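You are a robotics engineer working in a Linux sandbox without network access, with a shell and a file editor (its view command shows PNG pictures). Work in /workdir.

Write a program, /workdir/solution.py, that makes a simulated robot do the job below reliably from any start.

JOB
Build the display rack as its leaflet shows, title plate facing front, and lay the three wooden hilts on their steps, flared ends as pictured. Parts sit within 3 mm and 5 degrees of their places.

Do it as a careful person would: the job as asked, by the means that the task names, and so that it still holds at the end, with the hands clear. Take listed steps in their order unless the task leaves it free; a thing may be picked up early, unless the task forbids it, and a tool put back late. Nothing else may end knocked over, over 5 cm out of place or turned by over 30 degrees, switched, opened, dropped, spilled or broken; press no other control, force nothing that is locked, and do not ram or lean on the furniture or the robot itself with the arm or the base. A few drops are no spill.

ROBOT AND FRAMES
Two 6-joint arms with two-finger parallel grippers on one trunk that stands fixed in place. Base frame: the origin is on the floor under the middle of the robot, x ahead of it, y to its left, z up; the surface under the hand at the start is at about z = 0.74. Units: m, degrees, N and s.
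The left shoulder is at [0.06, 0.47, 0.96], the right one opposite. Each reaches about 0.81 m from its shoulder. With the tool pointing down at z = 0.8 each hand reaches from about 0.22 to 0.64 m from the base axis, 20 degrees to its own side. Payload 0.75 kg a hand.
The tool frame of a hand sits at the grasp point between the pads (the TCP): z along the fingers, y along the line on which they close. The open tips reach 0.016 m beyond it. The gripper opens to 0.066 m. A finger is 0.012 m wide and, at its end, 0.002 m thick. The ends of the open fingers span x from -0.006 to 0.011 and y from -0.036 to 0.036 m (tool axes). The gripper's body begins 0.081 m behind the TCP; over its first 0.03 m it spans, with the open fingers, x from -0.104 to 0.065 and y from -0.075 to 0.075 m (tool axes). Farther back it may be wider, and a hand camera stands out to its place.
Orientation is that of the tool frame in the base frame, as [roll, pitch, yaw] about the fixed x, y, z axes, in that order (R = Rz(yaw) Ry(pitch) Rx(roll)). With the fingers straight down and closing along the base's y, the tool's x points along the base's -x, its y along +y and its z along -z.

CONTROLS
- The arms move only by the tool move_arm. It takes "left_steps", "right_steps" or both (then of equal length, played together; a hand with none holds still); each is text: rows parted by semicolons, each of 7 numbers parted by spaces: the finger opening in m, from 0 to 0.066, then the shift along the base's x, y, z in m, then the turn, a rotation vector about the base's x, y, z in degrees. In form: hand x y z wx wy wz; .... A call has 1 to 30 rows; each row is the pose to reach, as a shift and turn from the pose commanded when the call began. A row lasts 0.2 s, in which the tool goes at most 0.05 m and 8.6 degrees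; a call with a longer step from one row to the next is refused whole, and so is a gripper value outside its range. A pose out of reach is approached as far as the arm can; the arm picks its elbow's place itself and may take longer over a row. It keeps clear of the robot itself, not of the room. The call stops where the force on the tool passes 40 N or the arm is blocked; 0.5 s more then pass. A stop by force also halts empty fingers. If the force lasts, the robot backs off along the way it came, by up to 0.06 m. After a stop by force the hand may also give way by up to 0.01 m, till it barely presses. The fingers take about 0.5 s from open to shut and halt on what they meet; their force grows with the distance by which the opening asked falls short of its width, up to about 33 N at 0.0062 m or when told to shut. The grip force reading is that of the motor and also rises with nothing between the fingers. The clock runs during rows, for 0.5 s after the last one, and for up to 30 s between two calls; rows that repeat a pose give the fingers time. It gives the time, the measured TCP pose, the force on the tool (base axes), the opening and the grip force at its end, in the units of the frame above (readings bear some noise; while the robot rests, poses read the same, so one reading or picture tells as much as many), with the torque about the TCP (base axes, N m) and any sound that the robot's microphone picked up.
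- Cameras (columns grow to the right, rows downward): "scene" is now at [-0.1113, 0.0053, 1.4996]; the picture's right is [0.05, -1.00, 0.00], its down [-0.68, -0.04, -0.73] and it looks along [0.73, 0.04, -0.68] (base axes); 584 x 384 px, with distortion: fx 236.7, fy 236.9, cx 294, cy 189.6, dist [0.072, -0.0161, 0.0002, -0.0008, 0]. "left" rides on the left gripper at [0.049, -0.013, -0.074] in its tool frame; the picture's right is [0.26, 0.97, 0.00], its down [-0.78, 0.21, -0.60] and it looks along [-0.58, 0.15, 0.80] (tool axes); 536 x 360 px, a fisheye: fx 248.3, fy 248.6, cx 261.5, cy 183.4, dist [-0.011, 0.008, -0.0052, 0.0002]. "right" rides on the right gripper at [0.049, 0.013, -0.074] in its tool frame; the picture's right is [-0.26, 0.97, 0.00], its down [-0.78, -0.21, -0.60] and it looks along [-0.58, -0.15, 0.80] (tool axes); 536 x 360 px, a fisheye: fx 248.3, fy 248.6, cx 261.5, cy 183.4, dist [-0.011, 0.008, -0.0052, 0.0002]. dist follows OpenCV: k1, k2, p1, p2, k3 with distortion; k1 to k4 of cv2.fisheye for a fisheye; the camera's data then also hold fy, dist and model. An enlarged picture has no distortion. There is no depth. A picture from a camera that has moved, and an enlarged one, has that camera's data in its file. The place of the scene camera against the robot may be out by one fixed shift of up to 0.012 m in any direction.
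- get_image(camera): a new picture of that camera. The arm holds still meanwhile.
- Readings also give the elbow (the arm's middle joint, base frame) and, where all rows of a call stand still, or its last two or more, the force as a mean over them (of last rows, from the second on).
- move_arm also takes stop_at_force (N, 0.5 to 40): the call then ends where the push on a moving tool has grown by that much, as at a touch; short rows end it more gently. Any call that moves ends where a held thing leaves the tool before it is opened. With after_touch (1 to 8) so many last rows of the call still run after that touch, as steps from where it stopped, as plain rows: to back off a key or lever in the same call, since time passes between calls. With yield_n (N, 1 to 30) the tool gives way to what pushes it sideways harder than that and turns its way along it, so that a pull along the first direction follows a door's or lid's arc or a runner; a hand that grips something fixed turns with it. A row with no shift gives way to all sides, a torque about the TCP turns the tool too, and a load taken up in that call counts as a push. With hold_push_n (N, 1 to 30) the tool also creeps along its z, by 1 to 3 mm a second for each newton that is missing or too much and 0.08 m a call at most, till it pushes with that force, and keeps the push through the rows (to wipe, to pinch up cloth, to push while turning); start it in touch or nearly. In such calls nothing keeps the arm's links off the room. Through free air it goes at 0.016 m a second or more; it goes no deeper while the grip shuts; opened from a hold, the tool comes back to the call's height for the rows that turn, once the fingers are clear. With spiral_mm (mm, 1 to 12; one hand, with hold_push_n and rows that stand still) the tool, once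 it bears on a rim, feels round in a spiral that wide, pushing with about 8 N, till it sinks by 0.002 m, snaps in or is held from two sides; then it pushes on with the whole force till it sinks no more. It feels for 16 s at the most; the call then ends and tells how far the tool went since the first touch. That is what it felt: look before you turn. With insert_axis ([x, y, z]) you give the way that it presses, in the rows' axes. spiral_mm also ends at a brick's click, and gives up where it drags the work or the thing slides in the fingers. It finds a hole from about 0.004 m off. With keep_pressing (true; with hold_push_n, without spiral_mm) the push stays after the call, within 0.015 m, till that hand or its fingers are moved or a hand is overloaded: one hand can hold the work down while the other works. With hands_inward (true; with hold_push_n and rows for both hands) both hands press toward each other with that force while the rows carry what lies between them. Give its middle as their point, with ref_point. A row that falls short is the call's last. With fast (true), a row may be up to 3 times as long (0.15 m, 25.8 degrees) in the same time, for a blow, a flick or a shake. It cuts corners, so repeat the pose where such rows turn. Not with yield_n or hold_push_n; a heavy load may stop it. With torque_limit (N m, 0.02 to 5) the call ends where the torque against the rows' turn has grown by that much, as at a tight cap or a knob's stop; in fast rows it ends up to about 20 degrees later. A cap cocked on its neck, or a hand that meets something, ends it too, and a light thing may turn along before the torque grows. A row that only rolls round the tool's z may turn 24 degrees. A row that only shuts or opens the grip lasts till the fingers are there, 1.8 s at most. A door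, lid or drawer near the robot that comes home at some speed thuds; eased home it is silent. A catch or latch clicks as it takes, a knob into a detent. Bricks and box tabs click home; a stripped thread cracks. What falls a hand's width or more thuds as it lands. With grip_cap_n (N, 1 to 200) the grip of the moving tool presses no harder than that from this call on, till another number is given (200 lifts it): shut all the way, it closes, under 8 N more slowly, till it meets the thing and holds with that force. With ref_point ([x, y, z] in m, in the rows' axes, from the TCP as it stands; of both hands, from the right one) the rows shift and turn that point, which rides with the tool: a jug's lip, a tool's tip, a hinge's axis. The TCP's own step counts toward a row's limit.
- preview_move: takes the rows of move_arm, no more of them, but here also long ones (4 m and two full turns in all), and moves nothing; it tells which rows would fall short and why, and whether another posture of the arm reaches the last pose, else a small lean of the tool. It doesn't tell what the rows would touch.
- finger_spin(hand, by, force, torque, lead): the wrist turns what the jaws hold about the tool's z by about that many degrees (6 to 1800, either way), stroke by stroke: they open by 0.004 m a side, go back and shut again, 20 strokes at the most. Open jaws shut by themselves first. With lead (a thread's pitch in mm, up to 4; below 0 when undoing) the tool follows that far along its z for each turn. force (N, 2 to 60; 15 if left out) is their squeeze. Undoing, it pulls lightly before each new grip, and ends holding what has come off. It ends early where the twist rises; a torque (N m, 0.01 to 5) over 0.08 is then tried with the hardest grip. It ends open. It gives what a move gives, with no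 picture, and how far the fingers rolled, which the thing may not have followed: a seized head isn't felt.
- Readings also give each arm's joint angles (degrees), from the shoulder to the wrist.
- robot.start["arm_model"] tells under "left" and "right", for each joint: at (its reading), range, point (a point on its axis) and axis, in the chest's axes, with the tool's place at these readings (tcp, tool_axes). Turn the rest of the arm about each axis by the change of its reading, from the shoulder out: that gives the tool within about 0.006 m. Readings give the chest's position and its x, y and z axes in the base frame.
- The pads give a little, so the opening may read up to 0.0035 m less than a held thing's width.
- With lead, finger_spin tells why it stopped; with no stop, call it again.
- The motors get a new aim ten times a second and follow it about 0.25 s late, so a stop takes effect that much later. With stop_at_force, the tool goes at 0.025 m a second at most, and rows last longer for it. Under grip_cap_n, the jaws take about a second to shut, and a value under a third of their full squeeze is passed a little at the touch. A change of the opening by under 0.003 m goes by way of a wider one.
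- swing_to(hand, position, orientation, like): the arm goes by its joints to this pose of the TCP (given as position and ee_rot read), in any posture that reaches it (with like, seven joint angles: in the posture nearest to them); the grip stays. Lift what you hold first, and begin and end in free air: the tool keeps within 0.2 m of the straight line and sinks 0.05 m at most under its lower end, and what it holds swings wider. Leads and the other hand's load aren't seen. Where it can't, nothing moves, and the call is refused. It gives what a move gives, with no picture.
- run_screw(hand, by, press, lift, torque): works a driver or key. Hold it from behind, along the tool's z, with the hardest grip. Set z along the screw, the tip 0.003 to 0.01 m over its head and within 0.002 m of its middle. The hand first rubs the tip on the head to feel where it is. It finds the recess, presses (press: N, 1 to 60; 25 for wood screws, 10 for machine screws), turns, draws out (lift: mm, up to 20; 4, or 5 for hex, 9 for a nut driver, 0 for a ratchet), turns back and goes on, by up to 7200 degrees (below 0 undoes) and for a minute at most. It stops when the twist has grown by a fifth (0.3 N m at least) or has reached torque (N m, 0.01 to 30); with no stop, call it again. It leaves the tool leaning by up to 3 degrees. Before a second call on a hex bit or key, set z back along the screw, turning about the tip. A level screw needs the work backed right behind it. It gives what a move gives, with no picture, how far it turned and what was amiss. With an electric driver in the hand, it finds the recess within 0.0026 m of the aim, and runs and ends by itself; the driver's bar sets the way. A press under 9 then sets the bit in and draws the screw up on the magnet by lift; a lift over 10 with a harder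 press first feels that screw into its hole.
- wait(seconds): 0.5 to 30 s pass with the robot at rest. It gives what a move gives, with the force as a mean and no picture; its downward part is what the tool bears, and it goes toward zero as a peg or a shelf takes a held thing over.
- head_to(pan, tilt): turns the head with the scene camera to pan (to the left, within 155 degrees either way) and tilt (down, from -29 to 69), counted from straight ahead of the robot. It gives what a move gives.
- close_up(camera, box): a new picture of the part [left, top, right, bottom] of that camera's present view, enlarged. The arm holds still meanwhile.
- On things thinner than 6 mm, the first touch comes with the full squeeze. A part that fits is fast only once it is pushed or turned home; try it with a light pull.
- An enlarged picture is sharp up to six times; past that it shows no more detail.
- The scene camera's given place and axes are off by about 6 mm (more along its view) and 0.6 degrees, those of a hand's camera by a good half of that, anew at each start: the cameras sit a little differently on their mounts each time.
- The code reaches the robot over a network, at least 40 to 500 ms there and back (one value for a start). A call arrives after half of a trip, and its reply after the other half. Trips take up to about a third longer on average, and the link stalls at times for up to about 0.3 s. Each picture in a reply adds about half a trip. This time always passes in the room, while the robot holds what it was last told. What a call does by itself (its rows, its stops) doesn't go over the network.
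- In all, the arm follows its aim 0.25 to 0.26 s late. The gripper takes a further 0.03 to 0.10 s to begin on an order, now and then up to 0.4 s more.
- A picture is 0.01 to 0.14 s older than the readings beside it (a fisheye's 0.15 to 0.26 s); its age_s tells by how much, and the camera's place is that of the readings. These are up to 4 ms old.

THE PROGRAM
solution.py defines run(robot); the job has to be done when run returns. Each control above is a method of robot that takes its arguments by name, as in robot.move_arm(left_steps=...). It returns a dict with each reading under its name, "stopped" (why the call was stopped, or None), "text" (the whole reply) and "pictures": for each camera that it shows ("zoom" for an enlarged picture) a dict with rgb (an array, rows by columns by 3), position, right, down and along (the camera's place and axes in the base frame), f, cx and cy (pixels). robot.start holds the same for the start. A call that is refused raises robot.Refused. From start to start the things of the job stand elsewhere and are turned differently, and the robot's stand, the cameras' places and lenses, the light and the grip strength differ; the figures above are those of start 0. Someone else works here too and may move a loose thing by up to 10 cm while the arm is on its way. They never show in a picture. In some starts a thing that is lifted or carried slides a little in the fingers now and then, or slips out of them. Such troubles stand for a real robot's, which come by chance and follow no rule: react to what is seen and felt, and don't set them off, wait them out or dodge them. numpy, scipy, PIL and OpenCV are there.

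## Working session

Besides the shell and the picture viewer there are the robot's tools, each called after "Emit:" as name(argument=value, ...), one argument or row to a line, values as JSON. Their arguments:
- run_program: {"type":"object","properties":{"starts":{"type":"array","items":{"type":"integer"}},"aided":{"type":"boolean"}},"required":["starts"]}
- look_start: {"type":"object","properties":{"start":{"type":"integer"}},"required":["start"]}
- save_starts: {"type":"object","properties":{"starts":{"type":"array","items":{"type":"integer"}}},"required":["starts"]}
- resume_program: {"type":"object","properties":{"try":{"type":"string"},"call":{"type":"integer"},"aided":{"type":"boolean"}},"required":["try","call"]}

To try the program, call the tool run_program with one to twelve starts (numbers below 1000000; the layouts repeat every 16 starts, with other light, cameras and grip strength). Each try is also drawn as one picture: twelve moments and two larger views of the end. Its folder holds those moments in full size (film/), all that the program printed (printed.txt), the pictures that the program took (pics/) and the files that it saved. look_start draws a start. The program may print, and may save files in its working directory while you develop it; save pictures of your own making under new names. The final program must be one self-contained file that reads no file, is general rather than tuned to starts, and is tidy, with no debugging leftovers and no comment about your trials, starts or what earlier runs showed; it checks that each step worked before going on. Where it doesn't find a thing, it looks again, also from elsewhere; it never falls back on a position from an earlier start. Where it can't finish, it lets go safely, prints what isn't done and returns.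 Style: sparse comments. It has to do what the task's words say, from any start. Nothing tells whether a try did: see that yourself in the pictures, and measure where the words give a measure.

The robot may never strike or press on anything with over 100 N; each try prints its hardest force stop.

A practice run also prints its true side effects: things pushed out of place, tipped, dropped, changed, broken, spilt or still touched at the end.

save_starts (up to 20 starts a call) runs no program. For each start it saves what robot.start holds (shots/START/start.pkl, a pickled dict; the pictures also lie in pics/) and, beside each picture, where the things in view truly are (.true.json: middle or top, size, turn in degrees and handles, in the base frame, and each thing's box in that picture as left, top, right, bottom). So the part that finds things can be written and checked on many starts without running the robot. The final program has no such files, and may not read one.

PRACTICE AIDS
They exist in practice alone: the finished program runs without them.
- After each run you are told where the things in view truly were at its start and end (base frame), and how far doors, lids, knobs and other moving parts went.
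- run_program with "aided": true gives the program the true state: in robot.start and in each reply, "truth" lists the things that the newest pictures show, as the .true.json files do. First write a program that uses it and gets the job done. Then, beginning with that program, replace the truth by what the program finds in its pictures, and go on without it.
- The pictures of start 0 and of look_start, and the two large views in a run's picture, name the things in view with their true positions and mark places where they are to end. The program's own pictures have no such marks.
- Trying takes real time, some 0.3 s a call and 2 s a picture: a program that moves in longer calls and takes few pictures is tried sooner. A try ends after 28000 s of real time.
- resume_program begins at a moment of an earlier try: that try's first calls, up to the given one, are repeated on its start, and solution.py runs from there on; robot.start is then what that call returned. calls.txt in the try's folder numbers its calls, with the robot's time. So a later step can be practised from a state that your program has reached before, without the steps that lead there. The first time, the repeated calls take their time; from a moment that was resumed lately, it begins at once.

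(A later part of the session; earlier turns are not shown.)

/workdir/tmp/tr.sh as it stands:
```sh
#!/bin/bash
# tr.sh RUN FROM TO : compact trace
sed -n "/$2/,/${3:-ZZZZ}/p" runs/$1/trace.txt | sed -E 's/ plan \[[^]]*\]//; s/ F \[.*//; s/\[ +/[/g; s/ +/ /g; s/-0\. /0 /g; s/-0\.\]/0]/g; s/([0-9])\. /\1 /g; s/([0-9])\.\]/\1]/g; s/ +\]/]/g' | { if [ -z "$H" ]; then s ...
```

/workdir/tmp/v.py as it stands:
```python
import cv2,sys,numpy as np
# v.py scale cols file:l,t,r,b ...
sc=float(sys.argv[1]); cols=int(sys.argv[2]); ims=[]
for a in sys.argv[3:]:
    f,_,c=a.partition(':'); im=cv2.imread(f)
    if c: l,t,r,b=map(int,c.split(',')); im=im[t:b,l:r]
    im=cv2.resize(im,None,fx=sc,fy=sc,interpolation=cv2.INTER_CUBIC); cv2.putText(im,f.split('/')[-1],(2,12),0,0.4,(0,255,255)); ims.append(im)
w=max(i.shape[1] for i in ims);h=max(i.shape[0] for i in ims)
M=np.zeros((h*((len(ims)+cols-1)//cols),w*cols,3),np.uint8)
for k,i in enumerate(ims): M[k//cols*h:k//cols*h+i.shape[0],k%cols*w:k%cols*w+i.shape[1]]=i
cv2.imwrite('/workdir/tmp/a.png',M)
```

```bash
cd /workdir && rm -f tmp/a.png && ./py tmp/v.py 1 1 runs/028_start49/o_0339.jpg runs/028_start49/o_0345.jpg runs/028_start49/o_0372.jpg runs/028_start49/o_0493.jpg
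```

```text
(no output)
```

View /workdir/tmp/a.png

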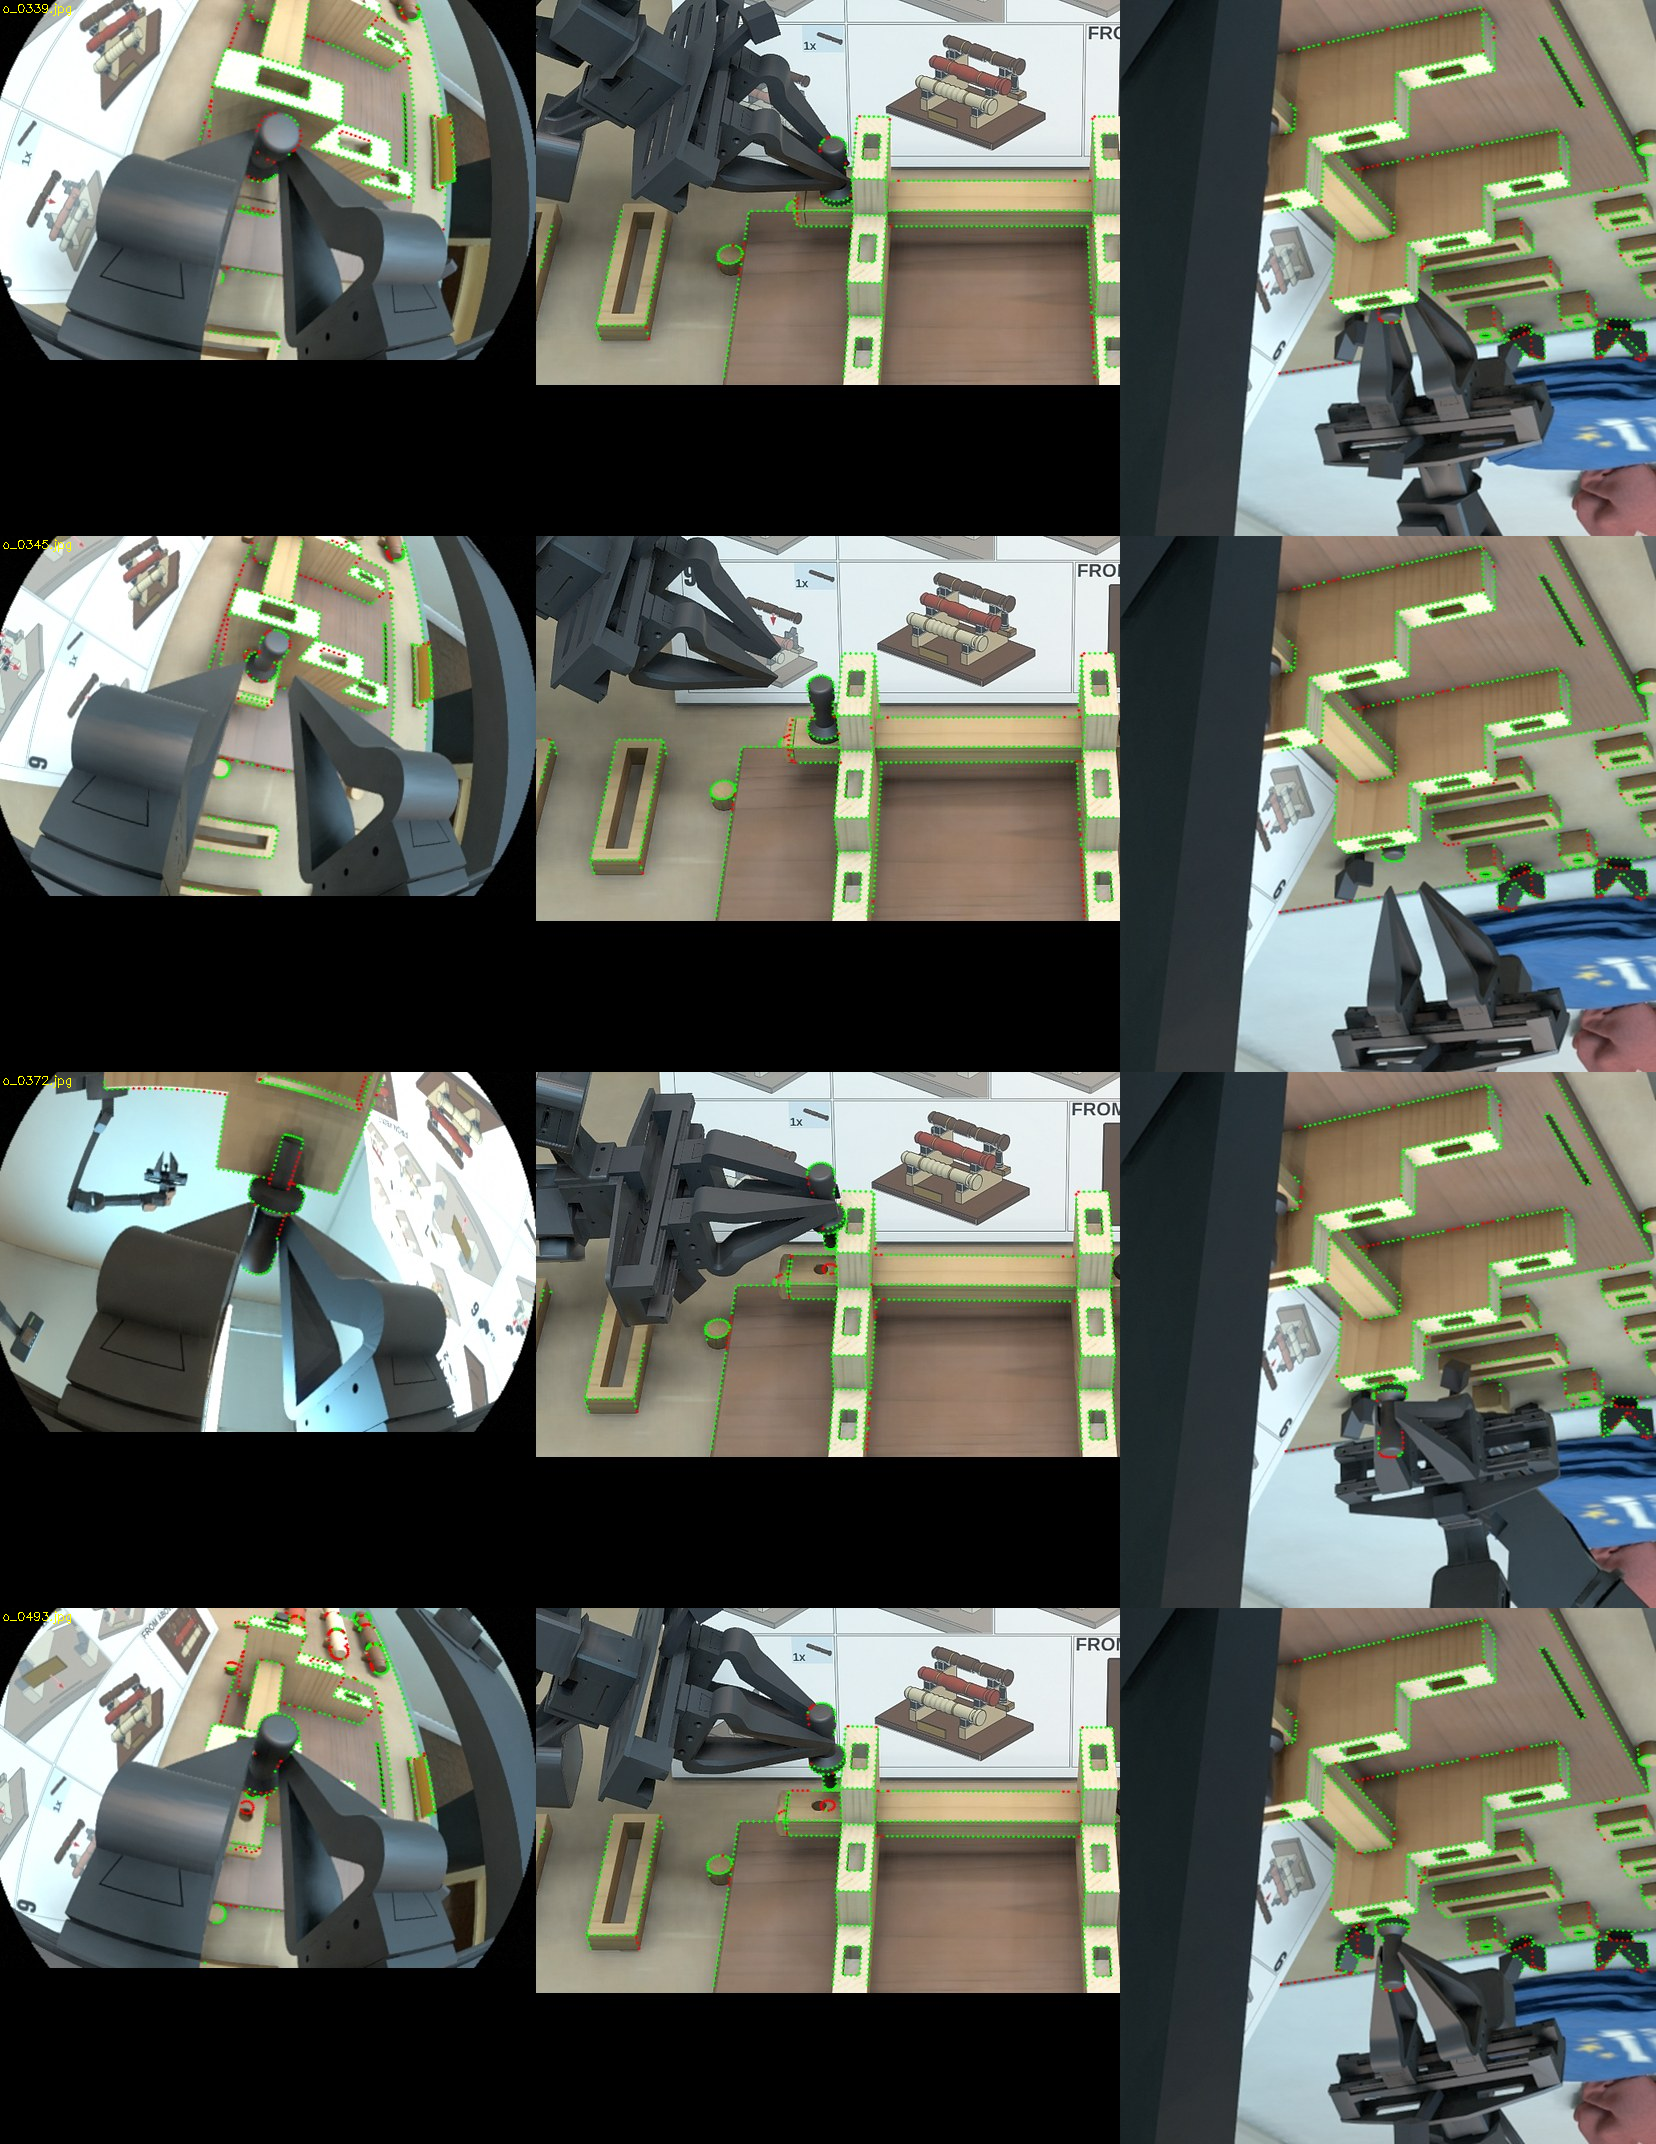

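```bash
cd /workdir && H=1 W=400 tmp/tr.sh 028_start49 '===== right peg' 'state 407' | grep host | sed -E 's/cam \[[^]]*\]//; s/\| peg[^|]*//' | cut -c1-220; cat src/g_find.py
```

```text
 look 280 r q0.79/140 0.81/673 0.72/903  | host 0.76/252 [60.2 0.5 65.4] roll -0.5 | host 0.78/521 [13.7 -69.8 19.6] roll -0.4 | host 0.78/376 [13.1 70.8 19.7] roll 0.2
 look 285 r q0.72/273 0.83/614 0.71/814  | host 0.73/297 [60.4 0.3 65.3] roll -0.2 | host 0.78/579 [13.8 -69.7 19.6] roll -0.5 | host 0.77/374 [13.1 70.9 19.7] roll 0.2
 look 293 r q0.65/266 0.84/531 0.71/741  | host 0.72/311 [60.3 1.5 65.1] roll -0.2 | host 0.78/559 [13.7 -69.5 19.5] roll -0.5 | host 0.76/355 [13.1 70.9 19.6] roll 0.3
 look 299 r q0.67/263 0.82/672 0.68/762  | host 0.73/302 [60.3 1.4 65] roll -0.2 | host 0.76/610 [13.8 -69.8 19.4] roll -0.3 | host 0.76/379 [13.1 70.8 19.4] roll 0.3
 look 316 l q0.68/519 0.83/801 0.76/1211  | host 0.81/314 [60.3 1.5 64.8] roll -0.2 | host 0.79/503 [13.7 -70 19.3] roll -0.2 | host 0.82/560 [13.1 70.6 19.4] roll 0.5
 look 321 l q0.75/551 0.82/799 0.77/1164  | host 0.81/302 [60.2 1.5 64.8] roll -0.2 | host 0.80/482 [13.6 -70 19.2] roll -0.3 | host 0.82/666 [13 70.6 19.4] roll 0.5
 look 330 l q0.74/550 0.83/755 0.77/1186  | host 0.80/304 [60.5 0.8 64.8] roll -0.2 | host 0.81/439 [13.5 -69.9 19.2] roll -0.2 | host 0.82/664 [13.1 70.6 19.4] roll 0.5
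 look 339 l q0.74/585 0.82/661 0.80/1125  | host 0.79/260 [60.6 -3.3 65] roll -0.2 | host 0.81/453 [13.5 -69.9 19.1] roll -0.2 | host 0.85/674 [12.9 70 19.7] roll 2.7
 look 345 l q0.72/603 0.82/785 0.78/1165  | host 0.76/281 [60.5 -4.5 64.8] roll -0.3 | host 0.80/505 [13.5 -69.9 19.2] roll -0.2 | host 0.82/682 [12.9 70.2 19.4] roll 0.5
 look 362 l q0.82/132 0.82/744 0.78/1116  | host 0.73/246 [60.5 -5.2 64.8] roll -0.1 | host 0.86/391 [13.4 -70 19.2] roll -0.2 | host 0.83/560 [13.4 70.4 19.3] roll 0.5
 look 367 l q0.69/231 0.82/721 0.77/1028  | host 0.72/284 [60.8 -6.6 64.4] roll -0.3 | host 0.86/391 [13.5 -70.1 19.2] roll -0.2 | host 0.81/605 [13.5 70.4 19.2] roll 0.5
 look 372 l q0.69/235 0.82/774 0.79/1021  | host 0.72/297 [60.8 -6.6 64.4] roll -0.2 | host 0.88/434 [13.4 -70 19.1] roll -0.2 | host 0.81/599 [13.5 70.3 19.5] roll 2.1
 look 377 l q0.72/232 0.83/795 0.78/1022  | host 0.72/291 [60.8 -6.1 64.3] roll -0.3 | host 0.86/464 [13.4 -70 19.1] roll -0.3 | host 0.83/598 [13.5 70.5 19.3] roll 1.3
 look 382 l q0.73/233 0.83/731 0.78/1020  | host 0.73/293 [60.8 -5.7 64.2] roll -0.3 | host 0.87/400 [13.4 -70 19.1] roll -0.2 | host 0.83/596 [13.5 70.5 19.3] roll 1.2
 look 387 l q0.72/233 0.83/726 0.79/1027  | host 0.74/291 [60.8 -5.4 64.1] roll -0.4 | host 0.87/401 [13.4 -70 19.1] roll -0.2 | host 0.82/599 [13.3 70.7 19.2] roll 0.5
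 look 392 l q0.72/234 0.82/756 0.78/1032  | host 0.74/293 [60.8 -4.9 64.1] roll -0.4 | host 0.84/432 [13.4 -70.1 19.1] roll -0.2 | host 0.81/601 [13.4 70.7 19.2] roll 0.5
 look 397 l q0.71/232 0.82/718 0.78/1029  | host 0.74/293 [60.8 -4.7 64] roll -0.4 | host 0.86/390 [13.4 -70.1 19.1] roll -0.2 | host 0.81/603 [13.4 70.7 19.2] roll 0.5
 look 402 l q0.71/236 0.83/725 0.78/1035  | host 0.73/298 [60.8 -4.6 64.1] roll -0.3 | host 0.86/391 [13.4 -70 19.1] roll -0.2 | host 0.82/609 [13.5 70.6 19.1] roll 0.5
 look 407 l q0.64/222 0.81/742 0.79/1062  | host 0.72/275 [61 -4.6 64.1] roll -0.4 | host 0.87/405 [13.5 -70 19] roll -0.2 | host 0.78/604 [13.7 70.3 19.3] roll 1.9


# ---------------------------------------------------------------- finding parts

class Overhead(View):
    """What one eye saw of a rectangle of the table, redrawn as if it looked straight down."""

    def __init__(self, views, low, high, pitch):
        self.eye, self.pitch = views[0].frame.world[:3, 3], pitch
        x, y = np.meshgrid(np.arange(low[0], high[0], pitch), np.arange(high[1], low[1], -pitch))
        P = np.dstack([x, y, 0 * x])
        rgb, seen = np.zeros(P.shape, np.float32), np.zeros(x.shape, np.uint8)
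        for view in views:
            uv = view.project(P)
            here = view.inside(uv, 2)
            blur = round(0.3 * pitch * view.f[0] / self.eye[2], 1)
            rgb[here], seen[here] = lookup(view.smooth(blur * (blur > 0.5)), uv[here]), 1
        super().__init__(dict(rgb=rgb, f=self.eye[2] / pitch, cx=(self.eye[0] - low[0]) / pitch,
                              cy=(high[1] - self.eye[1]) / pitch), Frame(pose(self.eye, np.diag([1.0, -1, -1]))))
        self.ground, self.seen = P, cv2.erode(seen, np.ones((5, 5), np.uint8))

    def showing(self, things):
        """A mask that leaves out what these things cover."""
        P = self.ground[1::3, 1::3]
        covered = hidden(self.eye, P.reshape(-1, 3), things).reshape(P.shape[:2]).astype(np.uint8)
        covered = cv2.resize(covered, tuple(self.size), interpolation=cv2.INTER_NEAREST)
        return 1 - cv2.dilate(covered, np.ones((3, 3), np.uint8))

    def prepare(self, likeness):
        """Edge strength near each pixel for 16 directions, first of either sign and then darker inside."""
        self.alike = cv2.dilate(likeness.astype(np.float32), np.ones((5, 5), np.uint8)) * self.seen
        level = np.log(self.image + 12)
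        gx, gy = (cv2.Sobel(level, cv2.CV_32F, i, 1 - i, scale=1 / 8) for i in (1, 0))
        xx, xy, yy = ((a * b).mean(-1) for a, b in ((gx, gx), (gx, gy), (gy, gy)))
        maps = np.zeros((2, 16) + self.seen.shape, np.float32)
        for k in range(16):
            c, s = np.float32([np.cos(k * np.pi / 8), np.sin(k * np.pi / 8)])
            along = c * c * xx + 2 * c * s * xy + s * s * yy
            edge = along / (along + 5 * (xx + yy - along) + 0.04 ** 2) * self.alike
            for signed, e in enumerate((edge, edge * ((c * gx + s * gy).sum(-1) > 0))):
                maps[signed, k] = cv2.GaussianBlur(e, (0, 0), 0.9)
        self.maps = maps.ravel()
        return self

    def scores(self, shape, T, reach, spacing):
        """How well the edges of a shape fit at each shift of up to so many pixels."""
        thing = Frame(T, shape=shape)
        m = Marks(self, thing, [thing], spacing)
        steps, (w, h) = np.arange(-reach, reach + 1), self.size
        if len(m) < 8:
            return np.zeros((len(steps), len(steps)))
        turn = np.rint(np.arctan2(m.normal[:, 1], m.normal[:, 0]) * 8 / np.pi).astype(int) % 16
        index = (turn + 16 * (m.sign != 0)) * w * h + np.rint(m.uv).astype(int) @ [1, w]
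        found = self.maps.take(index[:, None] + (steps[:, None] * w + steps).ravel(), mode="clip")
        return (m.weight @ found / (m.weight.sum() + 2)).reshape(len(steps), -1)

    def proposals(self, kind, poses, spots, reach):
        """Scores and poses of the best fits round each spot, the best first."""
        out, n = [], int(reach / self.pitch) + 1
        for spot in spots:
            u, v = np.rint(self.project(spot)).astype(int)
            if self.alike[max(v - n, 0):v + n, max(u - n, 0):u + n].sum() * self.pitch ** 2 < 0.3 * kind.radius ** 2:
                continue
            starts = [shifted(T, spot) for T in poses]
            all_scores = np.array([self.scores(kind.shape, T, n, kind.radius / self.pitch / 4) for T in starts])
            for _ in range(6):
                k, i, j = np.unravel_index(all_scores.argmax(), all_scores.shape)
                scale = self.pitch * (1 - apply(starts[k], kind.centre)[2] / self.eye[2])
                out.append((all_scores[k, i, j], shifted(starts[k], np.array([j - n, n - i, 0]) * scale)))
                all_scores[:, max(i - 3, 0):i + 4, max(j - 3, 0):j + 4] = 0
        return sorted(out, key=lambda p: -p[0])


def grid(low, high, step):
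    x, y = (np.linspace(a, b, 1 + max(1, int(np.ceil((b - a) / step)))) for a, b in zip(low[:2], high[:2]))
    return np.array([(a, b, 0) for a in (x[1:] + x[:-1]) / 2 for b in (y[1:] + y[:-1]) / 2])


FLAT, TUMBLED, FALLEN = spread([2, 2, 0.4], [0.4, 0.4, 5]), spread(5, 7), spread([3, 7, 3], 4)
AREA = np.array([[-0.27, -0.56], [0.3, 0.54]])


class Part(Frame):
    def __init__(self, kind, T, sigma):
        super().__init__(T, None, kind.shape, kind.name)
        self.kind, self.placed, self.merit, self.misses = kind, False, 0.0, []
        self.loosen(sigma)

    @property
    def centre(self):
        return apply(self.world, self.kind.centre)

    def near(self, other, distance):
        return np.linalg.norm(self.centre - other.centre) < distance

    def loosen(self, sigma):
        """A prior about the part's middle, in the kit's axes."""
        return self.expect(carried(sigma, shifted(self.world, -self.centre)))

    def repeats(self, T):
        """A cost for trying a grasp that is like one that failed."""
        return 3 * sum(gap(T, M)[1] < 25 for M in self.misses)

    def rate(self, fit):
        """The merit, from 0 to 1, tells how well the edges and the colour bear the pose out."""
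        marks, self.merit = [m for m in fit.marks if m.thing is self], 0.0
        if marks:
            quality, count = fit.quality(self)
            whole = sum(len(Marks(m.view, self, [self])) for m in marks)
            alike = np.concatenate([np.maximum(*(self.kind.likeness(m.colours(2 * s * MM), m.view.mat) for s in SIDES))
                                    for m in marks])
            self.merit = quality * min(1, 2.5 * count / max(whole, 1), 2.0 * alike.mean(), count / 25)
        return self.merit


class Bench:
    """What is known of the things on the table, in the kit's frame."""

    def __init__(self, robot):
        self.robot, self.kinds = robot, sorts()
        self.mat, self.room = Frame(shape=mat_shape()), Frame(shape=room_shape())
        self.plinth = Frame(shape=plinth_shape())
        self.plinth.play = spread([0.4, 0.4, 0.02], [0.01, 0.01, 0.1])
        self.parts, self.refuted, self.head, self.whole = [], [], None, None

    @property
    def things(self):
        return [self.mat, self.plinth] + self.parts

    @property
    def blockers(self):
        return self.things + [self.room]

    def obstacles(self, without=(), more=()):
        return Obstacles(solids_of([(t.world, t.shape) for t in self.blockers if t not in without] + list(more)))

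    def loose(self, kind):
        return [p for p in self.parts if p.kind is kind and not p.placed]

    def missing(self, kind):
        return kind.count - sum(p.kind is kind for p in self.parts)

    def forget(self, parts):
        """Drops parts that may have been imagined. It takes a better fit to believe in them again."""
        self.parts = [p for p in self.parts if p not in parts]
        self.refuted += parts

    def balance(self, views):
        """Notes the mat's colour in views from one eye."""
        P = grid((-0.17, -0.42), (0.29, 0.41), 0.02) + EZ * MM
        P = P[~hidden(views[0].frame.world[:3, 3], P, self.blockers + views[0].bystanders)]
        seen = np.vstack([lookup(v.image, uv)[v.inside(uv)] for v in views for uv in [v.project(P)]])
        for view in views:
            view.mat = np.median(seen if len(seen) > 10 else view.image.reshape(-1, 3), axis=0)

    def zooms(self, view, P):
        """Enlarged pictures from the head that cover these points."""
        uv = view.project(P)
        uv = uv[view.inside(uv)]
        tile, low, high = view.size * 0.58 * view.f[0] / view.size[0], uv.min(0), uv.max(0)
        counts = np.maximum(np.ceil(((high - low) / tile - 0.1) / 0.9), 1).astype(int)
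        last = np.clip(high - tile, 0, view.size - tile)
        corners = map(np.array, itertools.product(*map(np.linspace, np.minimum(low, last), last, counts)))
        corners = [c for c in corners if ((uv >= c) & (uv < c + tile)).all(1).sum() > 3]
        boxes = [np.r_[c, c + tile].astype(int).tolist() for c in corners]
        return [View(self.robot.close_up(camera="scene", box=box)["pictures"]["zoom"], view.frame) for box in boxes]

    def close_up(self, point, bystanders):
        """The sharpest picture from the head round this point."""
        reply = self.robot.close_up(camera="scene", box=self.whole.box(point))
        view = View(reply["pictures"]["zoom"], self.head.expect(spread(0.5, 0.04)))
        view.bystanders = bystanders
        return view

    def find_kit(self):
        """Fixes the kit's frame. Returns the pose of the robot's base in it."""
        kit = Shape(0)
        kit.rows, kit.solids = self.mat.shape.rows[:8] + self.plinth.shape.rows, self.plinth.shape.solids
        kit = Kind("kit", 1, kit, None, [], [], [])
        for pan, tilt in ((0, 47), (0, 40), (15, 52), (-15, 52)):
            self.robot.head_to(pan=pan, tilt=tilt)
            picture = self.robot.get_image(camera="scene")["pictures"]["scene"]
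            guess = shifted(camera_pose(picture), [-0.5, 0, -0.752])
            self.head = Frame(guess)
            self.whole = View(picture, self.head)
            plan = Overhead([self.whole], (-0.55, -0.75), (0.6, 0.75), 0.004)
            plan.prepare(plan.seen)
            poses = [at(0, 0, 0, yaw) for yaw in np.arange(-12, 13, 2)]
            for _, T in plan.proposals(kit, poses, grid((-0.21, -0.21), (0.21, 0.21), 0.14), 0.072)[:8]:
                self.head.T = inv(T) @ guess
                placing = carried(spread([4, 4, 2], [0.2, 0.2, 1.5]), self.head.T)
                self.head.expect(np.diag(spread(6, 0.6) ** 2) + placing)
                if Fit([self.whole], self.things, self.things, [self.head]).search().refine().quality()[0] > 0.42:
                    return self.head.T @ inv(camera_pose(picture))
        raise Trouble("the plinth is nowhere to be seen")

    def photograph(self, bystanders):
        views = self.zooms(self.whole, grid(*AREA, 0.04))
        for view in views:
            view.bystanders = bystanders
        self.head.expect(4 * self.head.cov + np.diag(spread(0.5, 0.05) ** 2))
        Fit(views, self.things, self.blockers, [self.head]).search(2).refine()
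        self.balance(views)
        return views

    def supported(self, kind, T, eye):
        """The pose moved along the line of sight onto the plinth, the mat or the table."""
        centre = apply(T, kind.centre)
        for level, thing in ((PLINTH_TOP, self.plinth), (0.0, self.mat), (TABLE, None)):
            move = (centre - eye) * level * MM / (centre[2] - eye[2])
            under = (centre + move) * [1, 1, 0] + EZ * (level - 1) * MM
            if thing is None or thing.shape.solids[0].distance(under) < 0:
                return shifted(T, move)

    def examine(self, kind, T, views, sigma):
        part = Part(kind, T, sigma)
        part.rate(Fit(views, [part], self.blockers + [part], [part]).search(2, 400).refine((2.0, 0.9)))
        if part.merit > 0.45:
            afloat = self.obstacles().clearance([(part.world, part.shape)])
            part.merit -= 0.02 * max(afloat / MM - 3, 0)
        return part

    def overlaps(self, part):
        others = Obstacles(solids_of((p.world, p.shape) for p in self.parts + [self.plinth]))
        twin = any(p.near(part, 12 * MM) for p in self.parts)
        return twin or others.clearance([(part.world, part.shape)], 0.0) < -3 * MM

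    def candidates(self, kind, views, area, downs, sigma):
        """Fitted guesses at parts of this kind in the area that lie with one of these sides down."""
        border = kind.radius + 0.06
        plan = Overhead(views, area[0] - border, area[1] + border, kind.pitch)
        known = [p for p in self.parts if p.kind.colour == kind.colour] + views[0].bystanders
        plan.prepare(kind.likeness(plan.image, views[0].mat) * plan.showing(known))
        step = np.clip(0.16 * plan.eye[2], 0.05, 0.12)
        proposals = plan.proposals(kind, kind.rests(downs), grid(*area, step), step / 2)
        found, tried, most = [], [], 14 + 5 * self.missing(kind)
        for score, T in proposals:
            T = self.supported(kind, T, plan.eye)
            centre = apply(T, kind.centre)
            rivals = sum(np.linalg.norm(centre - c) < 0.6 * kind.radius for c in tried)
            if score > max(0.22, 0.55 * proposals[0][0]) and rivals < 3 + len(downs) // 3 and len(tried) < most:
                tried.append(centre)
                found.append(self.examine(kind, T, views, sigma))
        return found

    def hunt(self, kinds, views, area=AREA, thorough=False, enough=0.6):
        """Adds the missing parts of these kinds, and those that could be taken for them, that the views show."""
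        kinds = [k for k in self.kinds if any(k.colour == other.colour for other in kinds)]
        self.adopt([self.examine(k, T, views, spread([1, 1, 0.4], [0.4, 0.4, 1]))
                    for k in kinds if self.missing(k) for T in k.homes], max(enough, 0.6))
        found = []
        for kind in filter(self.missing, kinds):
            found += self.candidates(kind, views, area, kind.downs if thorough else kind.downs[:2], FLAT)
        self.adopt(found, max(enough, 0.7) if thorough else enough)
        for kind in filter(self.missing, kinds) if thorough else ():
            found += self.candidates(kind, views, area, kind.downs + kind.leanings(), TUMBLED)
        self.adopt(found, enough)

    def adopt(self, found, enough):
        for part in sorted(found, key=lambda p: -p.merit):
            doubted = sum(p.kind is part.kind and p.near(part, 15 * MM) for p in self.refuted)
            if part.merit > enough + 0.1 * doubted and self.missing(part.kind) and not self.overlaps(part):
                self.parts.append(part)
```

```bash
cd /workdir && cat src/b_vision.py src/d_parts.py
```

```text
# ---------------------------------------------------------------- model-based vision

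class Frame:
    """A pose under a parent frame, with a prior for fitting and an optional shape."""

    def __init__(self, T=None, parent=None, shape=None, name="", grow=-0.4 * MM):
        self.T = np.eye(4) if T is None else T
        self.parent, self.shape, self.name, self.grow = parent, shape, name, grow
        self.mean, self.root, self.cov = self.T, np.eye(6) * 1e3, np.eye(6) * 1e-6

    @property
    def world(self):
        return self.T if self.parent is None else self.parent.world @ self.T

    def under(self, other):
        return self is other or (self.parent is not None and self.parent.under(other))

    def attach(self, parent):
        self.T = self.world if parent is None else inv(parent.world) @ self.world
        self.parent = parent

    def expect(self, sigma, T=None):
        if T is not None:
            self.T = T
        self.mean = self.T
        self.cov = np.diag(np.square(sigma)) if np.ndim(sigma) == 1 else sigma
        self.root = np.linalg.cholesky(np.linalg.inv(self.cov)).T
        return self


class View:
    def __init__(self, picture, frame):
        self.frame = frame
        self.f = np.array([picture["f"], picture.get("fy", picture["f"])], float)
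        self.c = np.array([picture["cx"], picture["cy"]], float)
        self.model = picture.get("model", "pinhole")
        self.k = np.array(picture.get("dist", np.zeros(5)), float)
        self.rgb = np.asarray(picture["rgb"])
        self.size = np.array(self.rgb.shape[1::-1])
        self.image = cv2.GaussianBlur(self.rgb.astype(np.float32), (0, 0), 0.7)
        self.blurred = {0: self.image}
        self.bystanders = []

    def smooth(self, sigma):
        if sigma not in self.blurred:
            self.blurred[sigma] = cv2.GaussianBlur(self.image, (0, 0), sigma)
        return self.blurred[sigma]

    def pixels(self, P):
        k = self.k
        if self.model == "fisheye":
            r = np.maximum(np.hypot(P[..., 0], P[..., 1]), 1e-12)
            t = np.minimum(np.arctan2(r, P[..., 2]), 1.7)
            s = t * t
            scale = t * (1 + s * (k[0] + s * (k[1] + s * (k[2] + s * k[3])))) / r
            return P[..., :2] * scale[..., None] * self.f + self.c
        p = P[..., :2] / np.maximum(P[..., 2:], 1e-4)
        if self.model != "pinhole":
            x, y = p[..., 0], p[..., 1]
            s = np.minimum(x * x + y * y, 3)
            p = p * (1 + s * (k[0] + s * k[1]))[..., None] + np.stack(
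                [2 * k[2] * x * y + k[3] * (s + 2 * x * x), k[2] * (s + 2 * y * y) + 2 * k[3] * x * y], -1)
        return p * self.f + self.c

    def project(self, P):
        return self.pixels(apply(inv(self.frame.world), P))

    def inside(self, uv, margin=4):
        ok = ((uv > margin) & (uv < self.size - 1 - margin)).all(-1)
        if self.model == "fisheye":
            ok &= np.linalg.norm((uv - self.c) / self.f, axis=-1) < 1.0
        return ok

    def box(self, point):
        """The part of the picture round a point that bears the greatest enlargement."""
        tile = self.size / 5.5
        corner = np.clip(self.project(point) - tile / 2, 0, self.size - tile)
        return np.r_[corner, corner + tile].astype(int).tolist()

    def derivative(self, P):
        return np.stack([self.pixels(P + e * 1e-5) - self.pixels(P - e * 1e-5) for e in np.eye(3)], -1) / 2e-5


def hidden(eye, P, things):
    out = np.zeros(len(P), bool)
    for thing in things:
        back = inv(thing.world)
        e, Q = apply(back, eye), apply(back, P)
        for solid in thing.shape.solids:
            out |= solid.blocks(e, Q, thing.grow)
    return out


def lookup(image, uv):
    flat = np.clip(uv, -5, 5000).astype(np.float32).reshape(-1, 2)
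    pad = -len(flat) % 1024
    flat = np.vstack([flat, np.zeros((pad, 2), np.float32)]).reshape(-1, 1024, 2)
    values = cv2.remap(image, flat, None, cv2.INTER_LINEAR, borderMode=cv2.BORDER_REPLICATE)
    return values.reshape((-1,) + image.shape[2:])[:uv.size // 2].reshape(uv.shape[:-1] + image.shape[2:])


class Marks:
    """Points along the visible edges of one thing in one view."""

    def __init__(self, view, thing, blockers, spacing=5.0):
        self.view, self.thing = view, thing
        eye = view.frame.world[:3, 3]
        e = thing.shape.edges(apply(inv(thing.world), eye))
        T = inv(view.frame.world) @ thing.world
        a, b = apply(T, e[:, 0:3]), apply(T, e[:, 3:6])
        length = np.arccos(np.clip((unit(a) * unit(b)).sum(1), -1, 1)) * view.f[0]
        count = np.clip(np.round(length / spacing), length > 1.2, 80).astype(int)
        i = np.repeat(np.arange(len(e)), count)
        s = (np.arange(len(i)) - np.repeat(np.cumsum(count) - count, count) + 0.5) / count[i]
        ra, rb = np.linalg.norm(a, axis=1)[i], np.linalg.norm(b, axis=1)[i]
        s = s * ra / (s * ra + (1 - s) * rb)
        P = e[i, 0:3] + s[:, None] * (e[i, 3:6] - e[i, 0:3])
        Q = apply(T, P)
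        ok = view.inside(view.pixels(Q)) & (Q[:, 2] > 0.01)
        if ok.any():
            ok[ok] = ~hidden(eye, apply(thing.world, P[ok]), blockers + view.bystanders)
        self.P, e, Q = P[ok], e[i[ok]], Q[ok]
        D = view.derivative(Q) @ T[:3, :3]
        along = unit(np.einsum("nij,nj->ni", D, e[:, 3:6] - e[:, 0:3]))
        normal = np.c_[-along[:, 1], along[:, 0]]
        self.normal = normal * np.where(np.einsum("ni,nij,nj->n", normal, D, e[:, 6:9]) < 0, -1, 1)[:, None]
        self.uv = view.pixels(Q)
        self.weight, self.sign, self.group = e[:, 9], e[:, 10], e[:, 11].astype(int)
        self.scale = view.f[0] / np.linalg.norm(Q, axis=1)

    def __len__(self):
        return len(self.P)

    def colours(self, outward):
        return lookup(self.view.image, self.uv + outward * self.scale[:, None] * self.normal)

    def linear(self, free):
        """How far each point has gone along its normal, and the derivative by the free frames."""
        camera = self.view.frame.world
        X = apply(self.thing.world, self.P)
        Q = apply(inv(camera), X)
        g = np.einsum("ni,nij->nj", self.normal, self.view.derivative(Q)) @ camera[:3, :3].T
        J = np.zeros((len(X), 6 * len(free)))
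        for k, frame in enumerate(free):
            s = int(self.thing.under(frame)) - int(self.view.frame.under(frame))
            if s:
                W = frame.world
                h = g @ W[:3, :3]
                J[:, 6 * k:6 * k + 6] = s * np.c_[h, np.cross(apply(inv(W), X), h)]
        return ((self.view.pixels(Q) - self.uv) * self.normal).sum(1), J

    def contrast(self, reach, blur=0):
        """Edge strength along each normal at whole pixels, and its gain for the brightness there."""
        s = np.arange(-reach - 1, reach + 2)
        along = np.c_[self.normal[:, 1], -self.normal[:, 0]]
        uv = self.uv[:, None] + s[None, :, None] * self.normal[:, None]
        image = self.view.smooth(blur)
        lines = [lookup(image, uv + t * along[:, None]) for t in (-1.5, 0, 1.5)]
        mean = sum(lines) / 3
        step = (mean[:, 2:] - mean[:, :-2]) / 2
        strength = np.sqrt((step ** 2).mean(-1))
        skew = np.sqrt((((lines[2] - lines[0])[:, 1:-1] / 3) ** 2).mean(-1))
        strength = strength * (strength ** 2 / (strength ** 2 + 3 * skew ** 2 + 1e-6))
        wrong = self.sign[:, None] * step.sum(-1) < 0
        gain = 8 / np.sqrt(mean[:, 1:-1].mean(-1) + 12)
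        return np.where(wrong, 0.25, 1) * strength * self.view.inside(uv[:, 1:-1], 1), gain

    def find_edges(self, reach):
        c, gain = self.contrast(reach)
        left, mid, right = c[:, :-2], c[:, 1:-1], c[:, 2:]
        level = mid * gain[:, 1:-1]
        peak = np.where((mid > left) & (mid >= right) & (level > 0.9), level, 0)
        place = np.arange(1 - reach, reach) + 0.5 * (left - right) / np.minimum(left - 2 * mid + right, -1e-6)
        best = np.argsort(-peak, 1)[:, :4]
        self.found, self.strength = np.take_along_axis(place, best, 1), np.take_along_axis(peak, best, 1)

    def match(self, moved, tolerance):
        """Residual and weight of the likeliest edge for each point."""
        r = self.found - moved[:, None]
        tolerance = tolerance + 0.08 * MM * self.scale[:, None]
        trust = self.strength ** 2 / (self.strength ** 2 + 9)
        fit = np.maximum(1 - (r / (2.2 * tolerance)) ** 2, 0) ** 2
        best = np.argmax(fit * trust * self.strength ** 0.3, 1)[:, None]
        self.residual, self.support = (np.take_along_axis(v, best, 1)[:, 0] for v in (r, fit * trust))
        crowd = np.bincount(self.group, self.support)[self.group]
        variance = 0.5 ** 2 + crowd * (0.15 ** 2 + (0.1 * MM * self.scale) ** 2)
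        return self.residual, self.support * self.weight / variance


class Fit:
    """Moves the free frames until the edges of the things lie on the edges in the views."""

    def __init__(self, views, things, blockers, free):
        self.views, self.things, self.blockers, self.free = views, things, blockers, free
        self.marks = []

    def mark(self, spacing):
        marks = (Marks(v, t, self.blockers, spacing) for v in self.views for t in self.things
                 if any(t.under(f) != v.frame.under(f) for f in self.free))
        self.marks = [m for m in marks if len(m)]
        return bool(self.marks)

    def prior(self):
        n = len(self.free)
        H, g = np.zeros((6 * n, 6 * n)), np.zeros(6 * n)
        for k, frame in enumerate(self.free):
            part = slice(6 * k, 6 * k + 6)
            H[part, part] = frame.root.T @ frame.root
            g[part] = H[part, part] @ offset(frame.T, frame.mean)
        return H, g

    def step(self, d):
        for k, frame in enumerate(self.free):
            frame.T = nudge(frame.T, d[6 * k:6 * k + 6])

    def search(self, rounds=3, count=1500):
        """Random search within the priors, on edge strength that sharpens from round to round."""
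        rng = np.random.default_rng(0)
        H, g = self.prior()
        root = np.linalg.cholesky(np.linalg.inv(H))
        for _ in range(rounds):
            if not self.mark(9.0):
                return self
            J = np.vstack([m.linear(self.free)[1] for m in self.marks])
            wander = np.percentile(np.linalg.norm(J @ root, axis=1), 80)
            reach = int(np.clip(3 * wander, 6, 90))
            profile = np.vstack([np.multiply(*m.contrast(reach, 1.0 if wander < 8 else 2.0)) for m in self.marks])
            weight = np.concatenate([m.weight / np.sqrt(len(m) + 20) for m in self.marks])
            if len(J) > 500:
                some = rng.choice(len(J), 500, replace=False)
                J, profile, weight = J[some], profile[some], weight[some]
            profile = (profile / (profile + 3)).astype(np.float32)
            weight = weight / weight.sum()
            H, g = self.prior()
            centre = np.linalg.solve(H, g)
            seeds, width = np.zeros((1, len(H))), 1.0
            for _ in range(5):
                blur = max(0.8, 0.22 * wander * width)
                soft = cv2.GaussianBlur(profile, (2 * int(3 * blur) + 1, 1), blur)
                soft = np.pad(soft - soft.mean(1, keepdims=True), ((0, 0), (1, 1)))
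                d = seeds[rng.integers(len(seeds), size=count)] + width * rng.standard_normal((count, len(H))) @ root.T
                d[:len(seeds)] = seeds
                column = np.clip(np.rint(d @ J.T).astype(int) + reach + 1, 0, 2 * reach + 2)
                score = soft[np.arange(len(J)), column] @ weight
                score -= 0.002 * np.einsum("ni,ij,nj->n", d - centre, H, d - centre) / len(self.free)
                seeds, width = d[np.argsort(-score)[:20]], width * 0.55
            self.step(seeds[0])
            root = root * 0.4
        return self

    def refine(self, tolerances=(3.0, 1.5, 0.9)):
        H = self.prior()[0]
        for tolerance in tolerances:
            if not self.mark(5.0):
                break
            for m in self.marks:
                m.find_edges(int(3 * tolerance + 4))
            for _ in range(4):
                H, g = self.prior()
                for m in self.marks:
                    moved, J = m.linear(self.free)
                    r, w = m.match(moved, tolerance)
                    H += J.T @ (J * w[:, None])
                    g += J.T @ (r * w)
                self.step(np.linalg.solve(H, g))
        cov = np.linalg.inv(H)
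        for k, frame in enumerate(self.free):
            frame.cov = cov[6 * k:6 * k + 6, 6 * k:6 * k + 6]
        return self

    def quality(self, *things, view=None):
        """The share of the edge points that found their edge, and their number."""
        marks = [m for m in self.marks if (not things or m.thing in things) and view in (None, m.view)]
        total = sum(m.weight.sum() for m in marks)
        return sum((m.support * m.weight).sum() for m in marks) / (total + 1e-9), sum(map(len, marks))


def camera_pose(picture):
    R = np.array([picture[k] for k in ("right", "down", "along")], float).T
    u, _, v = np.linalg.svd(R)
    return pose(picture["position"], u @ v)


# ---------------------------------------------------------------- the kit, in mm from the middle of the plinth's place

TABLE, PLINTH_TOP = -12.0, 19.0
SLOT_X, SLOT_Y, UPRIGHT_X, PLATE_X = 12.5, 70.0, 13.3, -82.5
STEPS = [(-50.0, 30.0), (0.0, 60.0), (50.0, 90.0)]
WINDOW_X, WINDOW_Z, RAIL_HOLE = 47.0, 46.0, 91.0
HILT_X, HILT_REST, PLATE_DEPTH = 14.0, 25.6, 8.0


def mat_shape():
    s = Shape().box((-177.3, 342), (-439.5, 419.4), (TABLE, 0), 0.5, weight=0.3)
    for i, j in itertools.product(SIDES, SIDES):
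        for x, y in ((106, 120), (67.5, 158.5)):
            s.turned([(0, 7.5), (11, 7.5), (11, 0)], i * x, j * y, creases=(1,))

    def holder(x, y, length, width, height):
        return s.box((x - length / 2, x + length / 2), (y - width / 2, y + width / 2), (0, height), 0.6)

    for x, y in itertools.product((-137.5, -65.5), (210, 275, 340)):
        holder(x, y, 36.5, 25.5, 12).slot(x, y, 12, 21, 10)
    for x in (12.5, 92.5):
        holder(x, 355, 24.7, 24.7, 20.6).bore(x, 355, 20.6, 4.5)
    for y in (215, 285):
        holder(57.5, y, 97.4, 29.2, 15.3)
    for y in (-245, -365):
        holder(112.5, y, 28, 8, 10)
    for x, y, i in itertools.product((-122.5, -47.5, 27.5), (-250, -370), SIDES):
        s.block((x + i * 11, x + i * 21), (y - 5, y + 5), (0, 13))
    return holder(-152.5, 0, 14.3, 91, 7.5)


def room_shape():
    s = Shape().block((-400, 900), (-1000, 1000), (-200, TABLE))
    s.block((-400, 900), (505, 1000), (TABLE, 70))
    return s.solid([(x, y, z) for x, z in ((148, 0), (250, 330), (330, 0)) for y in (-222, 163)])


def plinth_shape():
    s = Shape(1).box((-97.3, 97.3), (-150, 150), (0, PLINTH_TOP), 1.0)
    for j in SIDES:
        s.slot(SLOT_X, j * SLOT_Y, PLINTH_TOP, 80.6, 12.6)
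    return s.slot(PLATE_X, 0, PLINTH_TOP, 4.0, 81.2)


def tenon(s, half, width, depth):
    s.slab([(-half, -depth), (half, -depth), (half, 0), (-half, 0)], width, 0.4, skip=(2,))
    return s.block((-half, half), (-width, width), (-depth, 1))


def upright_shape():
    outline = [(-75, 0), (75, 0), (75, 89.8), (25, 89.8), (25, 59.9), (-25, 59.9), (-25, 30), (-75, 30)]
    s = Shape().slab(outline, 9.5, 0.5)
    for x, z in STEPS:
        s.block((x - 25, 75), (-9.5, 9.5), (0, z)).slot(x, 0, z, 20.5, 9.4)
    for j in SIDES:
        s.rim([[WINDOW_X + i * 12.4, j * 9.5, WINDOW_Z + k * 7.3] for i, k in CORNERS], j * EY)
    return tenon(s, 40, 6, 15)


def saddle_shape():
    outline = [(-21, 0), (21, 0), (21, 20.2), (16.4, 20.2), (0, 3.9), (-16.4, 20.2), (-21, 20.2)]
    s = Shape(1).slab(outline, 8, 0.5)
    for i in SIDES:
        s.solid([(i * x, y, z) for x, z in outline[1:5] + [(0, 0)] for y in (-8, 8)])
    return tenon(s, 10, 4.5, 10.3)


def peg_shape():
    p = [(0, 0), (0, 3.6), (20.2, 3.6), (20.2, 10.4), (24.7, 10.4), (29.5, 5.65), (43.4, 5.65), (49, 7.4),
         (58.4, 7.4), (60, 6.5), (60, 0)]
    return Shape(1).turned(p, creases=(4,), body=[p[:3], p[3:6], p[5:7], p[6:]])


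def rail_shape():
    s = Shape().faceted([(i * (114 + d), j * (12 - d), k * (6.8 - d))
                         for i, j, k, d in itertools.product(SIDES, SIDES, SIDES, (0, 2))], 0.5)
    for i, up in itertools.product(SIDES, SIDES):
        s.bore(i * RAIL_HOLE, 0, up * 6.8, 4.05, up)
    return s


def plate_shape():
    return Shape().box((-1.45, 1.45), (-40, 40), (0, 30), 0.2, foot=1)


def hilt_shape():
    knob = [(-105, 0), (-105, 7.5), (-99, 14), (-95, 14), (-92, 13), (-88, 15), (-46, 15), (-42, 15), (-41, 15)]
    flare = [(33, 15), (34, 15), (38, 15), (83, 15), (86, 10), (92, 10), (97, 19), (105, 19), (105, 0)]
    s = Shape().turned(knob, creases=(6, 7)).turned(flare, creases=(1, 2), body=[flare[:5], flare[4:6], flare[5:]])
    return s.turned([(-41, 16.5), (33, 16.5)], outline=False)


# ---------------------------------------------------------------- the gripper, in mm in the tool's axes

WIDEST, TIP = 66.0, np.array([3.0, 0, 16.0])


def finger_shape(side):
    def face(x, z, back=0.0):
        return np.array([x, side * (0.1012 * (16 - z) - 0.22 + back), z])

    inner, s = unit([0, -side, -0.1]), Shape(1)
    a, b, c = face(7.9, 16), face(-1.8, 16), face(1.9, -1.55)
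    s.edge(b, face(-25.5, -50.4), inner, unit([-1, 0, 0.28])).edge(a, b, inner, EZ)
    s.edge(face(7.9, 16, 2), [14.4, side * 15.5, -15.4], unit([1, 0, 0.2]), unit([0, side, 0.45]))
    s.edge(c, face(-17, -54.4), inner, unit([1, 0, -0.3]), -1, 0.6, 1)
    s.edge(c, face(6.8, -26), inner, unit([-1, 0, -0.2]), -1, 0.6)
    blade = ((7.9, 16, 2), (-1.8, 16, 2), (18, -34, 20), (-20, -34, 20))
    root = ((18, -34, 20), (-20, -34, 20), (27, -45, 19), (-28, -48, 19), (27, -58, 18), (-28, -58, 18),
            (18, -72, 17), (-21, -72, 17))
    for piece in (blade, root):
        s.solid([face(x, z, k * back) for x, z, back in piece for k in (0, 1)])
    return s


def palm_shape(side):
    s = Shape().block((-26, 26), (-75, 75), (-102, -70)).block((-42, 30), (-25, 25), (-175, -80))
    camera = ((26, -76), (49, -71), (63, -84), (49, -97), (26, -92))
    motor = ((-41, -110), (-74, -106), (-111, -92), (-121, -117), (-84, -139), (-41, -136))
    s.solid([(x, y - side * 13, z) for x, z in camera for y in (-12, 12)])
    return s.solid([(x, y, z) for x, z in motor for y in (-25, 25)])


def nominal_mount(side):
    return camera_pose(dict(position=[0.0485, -0.013 * side, -0.0742], right=[0.26 * side, 0.966, 0],
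                            down=[-0.775, 0.207 * side, -0.6], along=[-0.58, 0.153 * side, 0.8]))


FINGER_SHAPES = {side: finger_shape(side) for side in SIDES}
PALM_SHAPES = {side: palm_shape(side) for side in SIDES}


def fingers_at(T, opening):
    return [(T @ at(0, s * opening / 2, 0), FINGER_SHAPES[s]) for s in SIDES]
```

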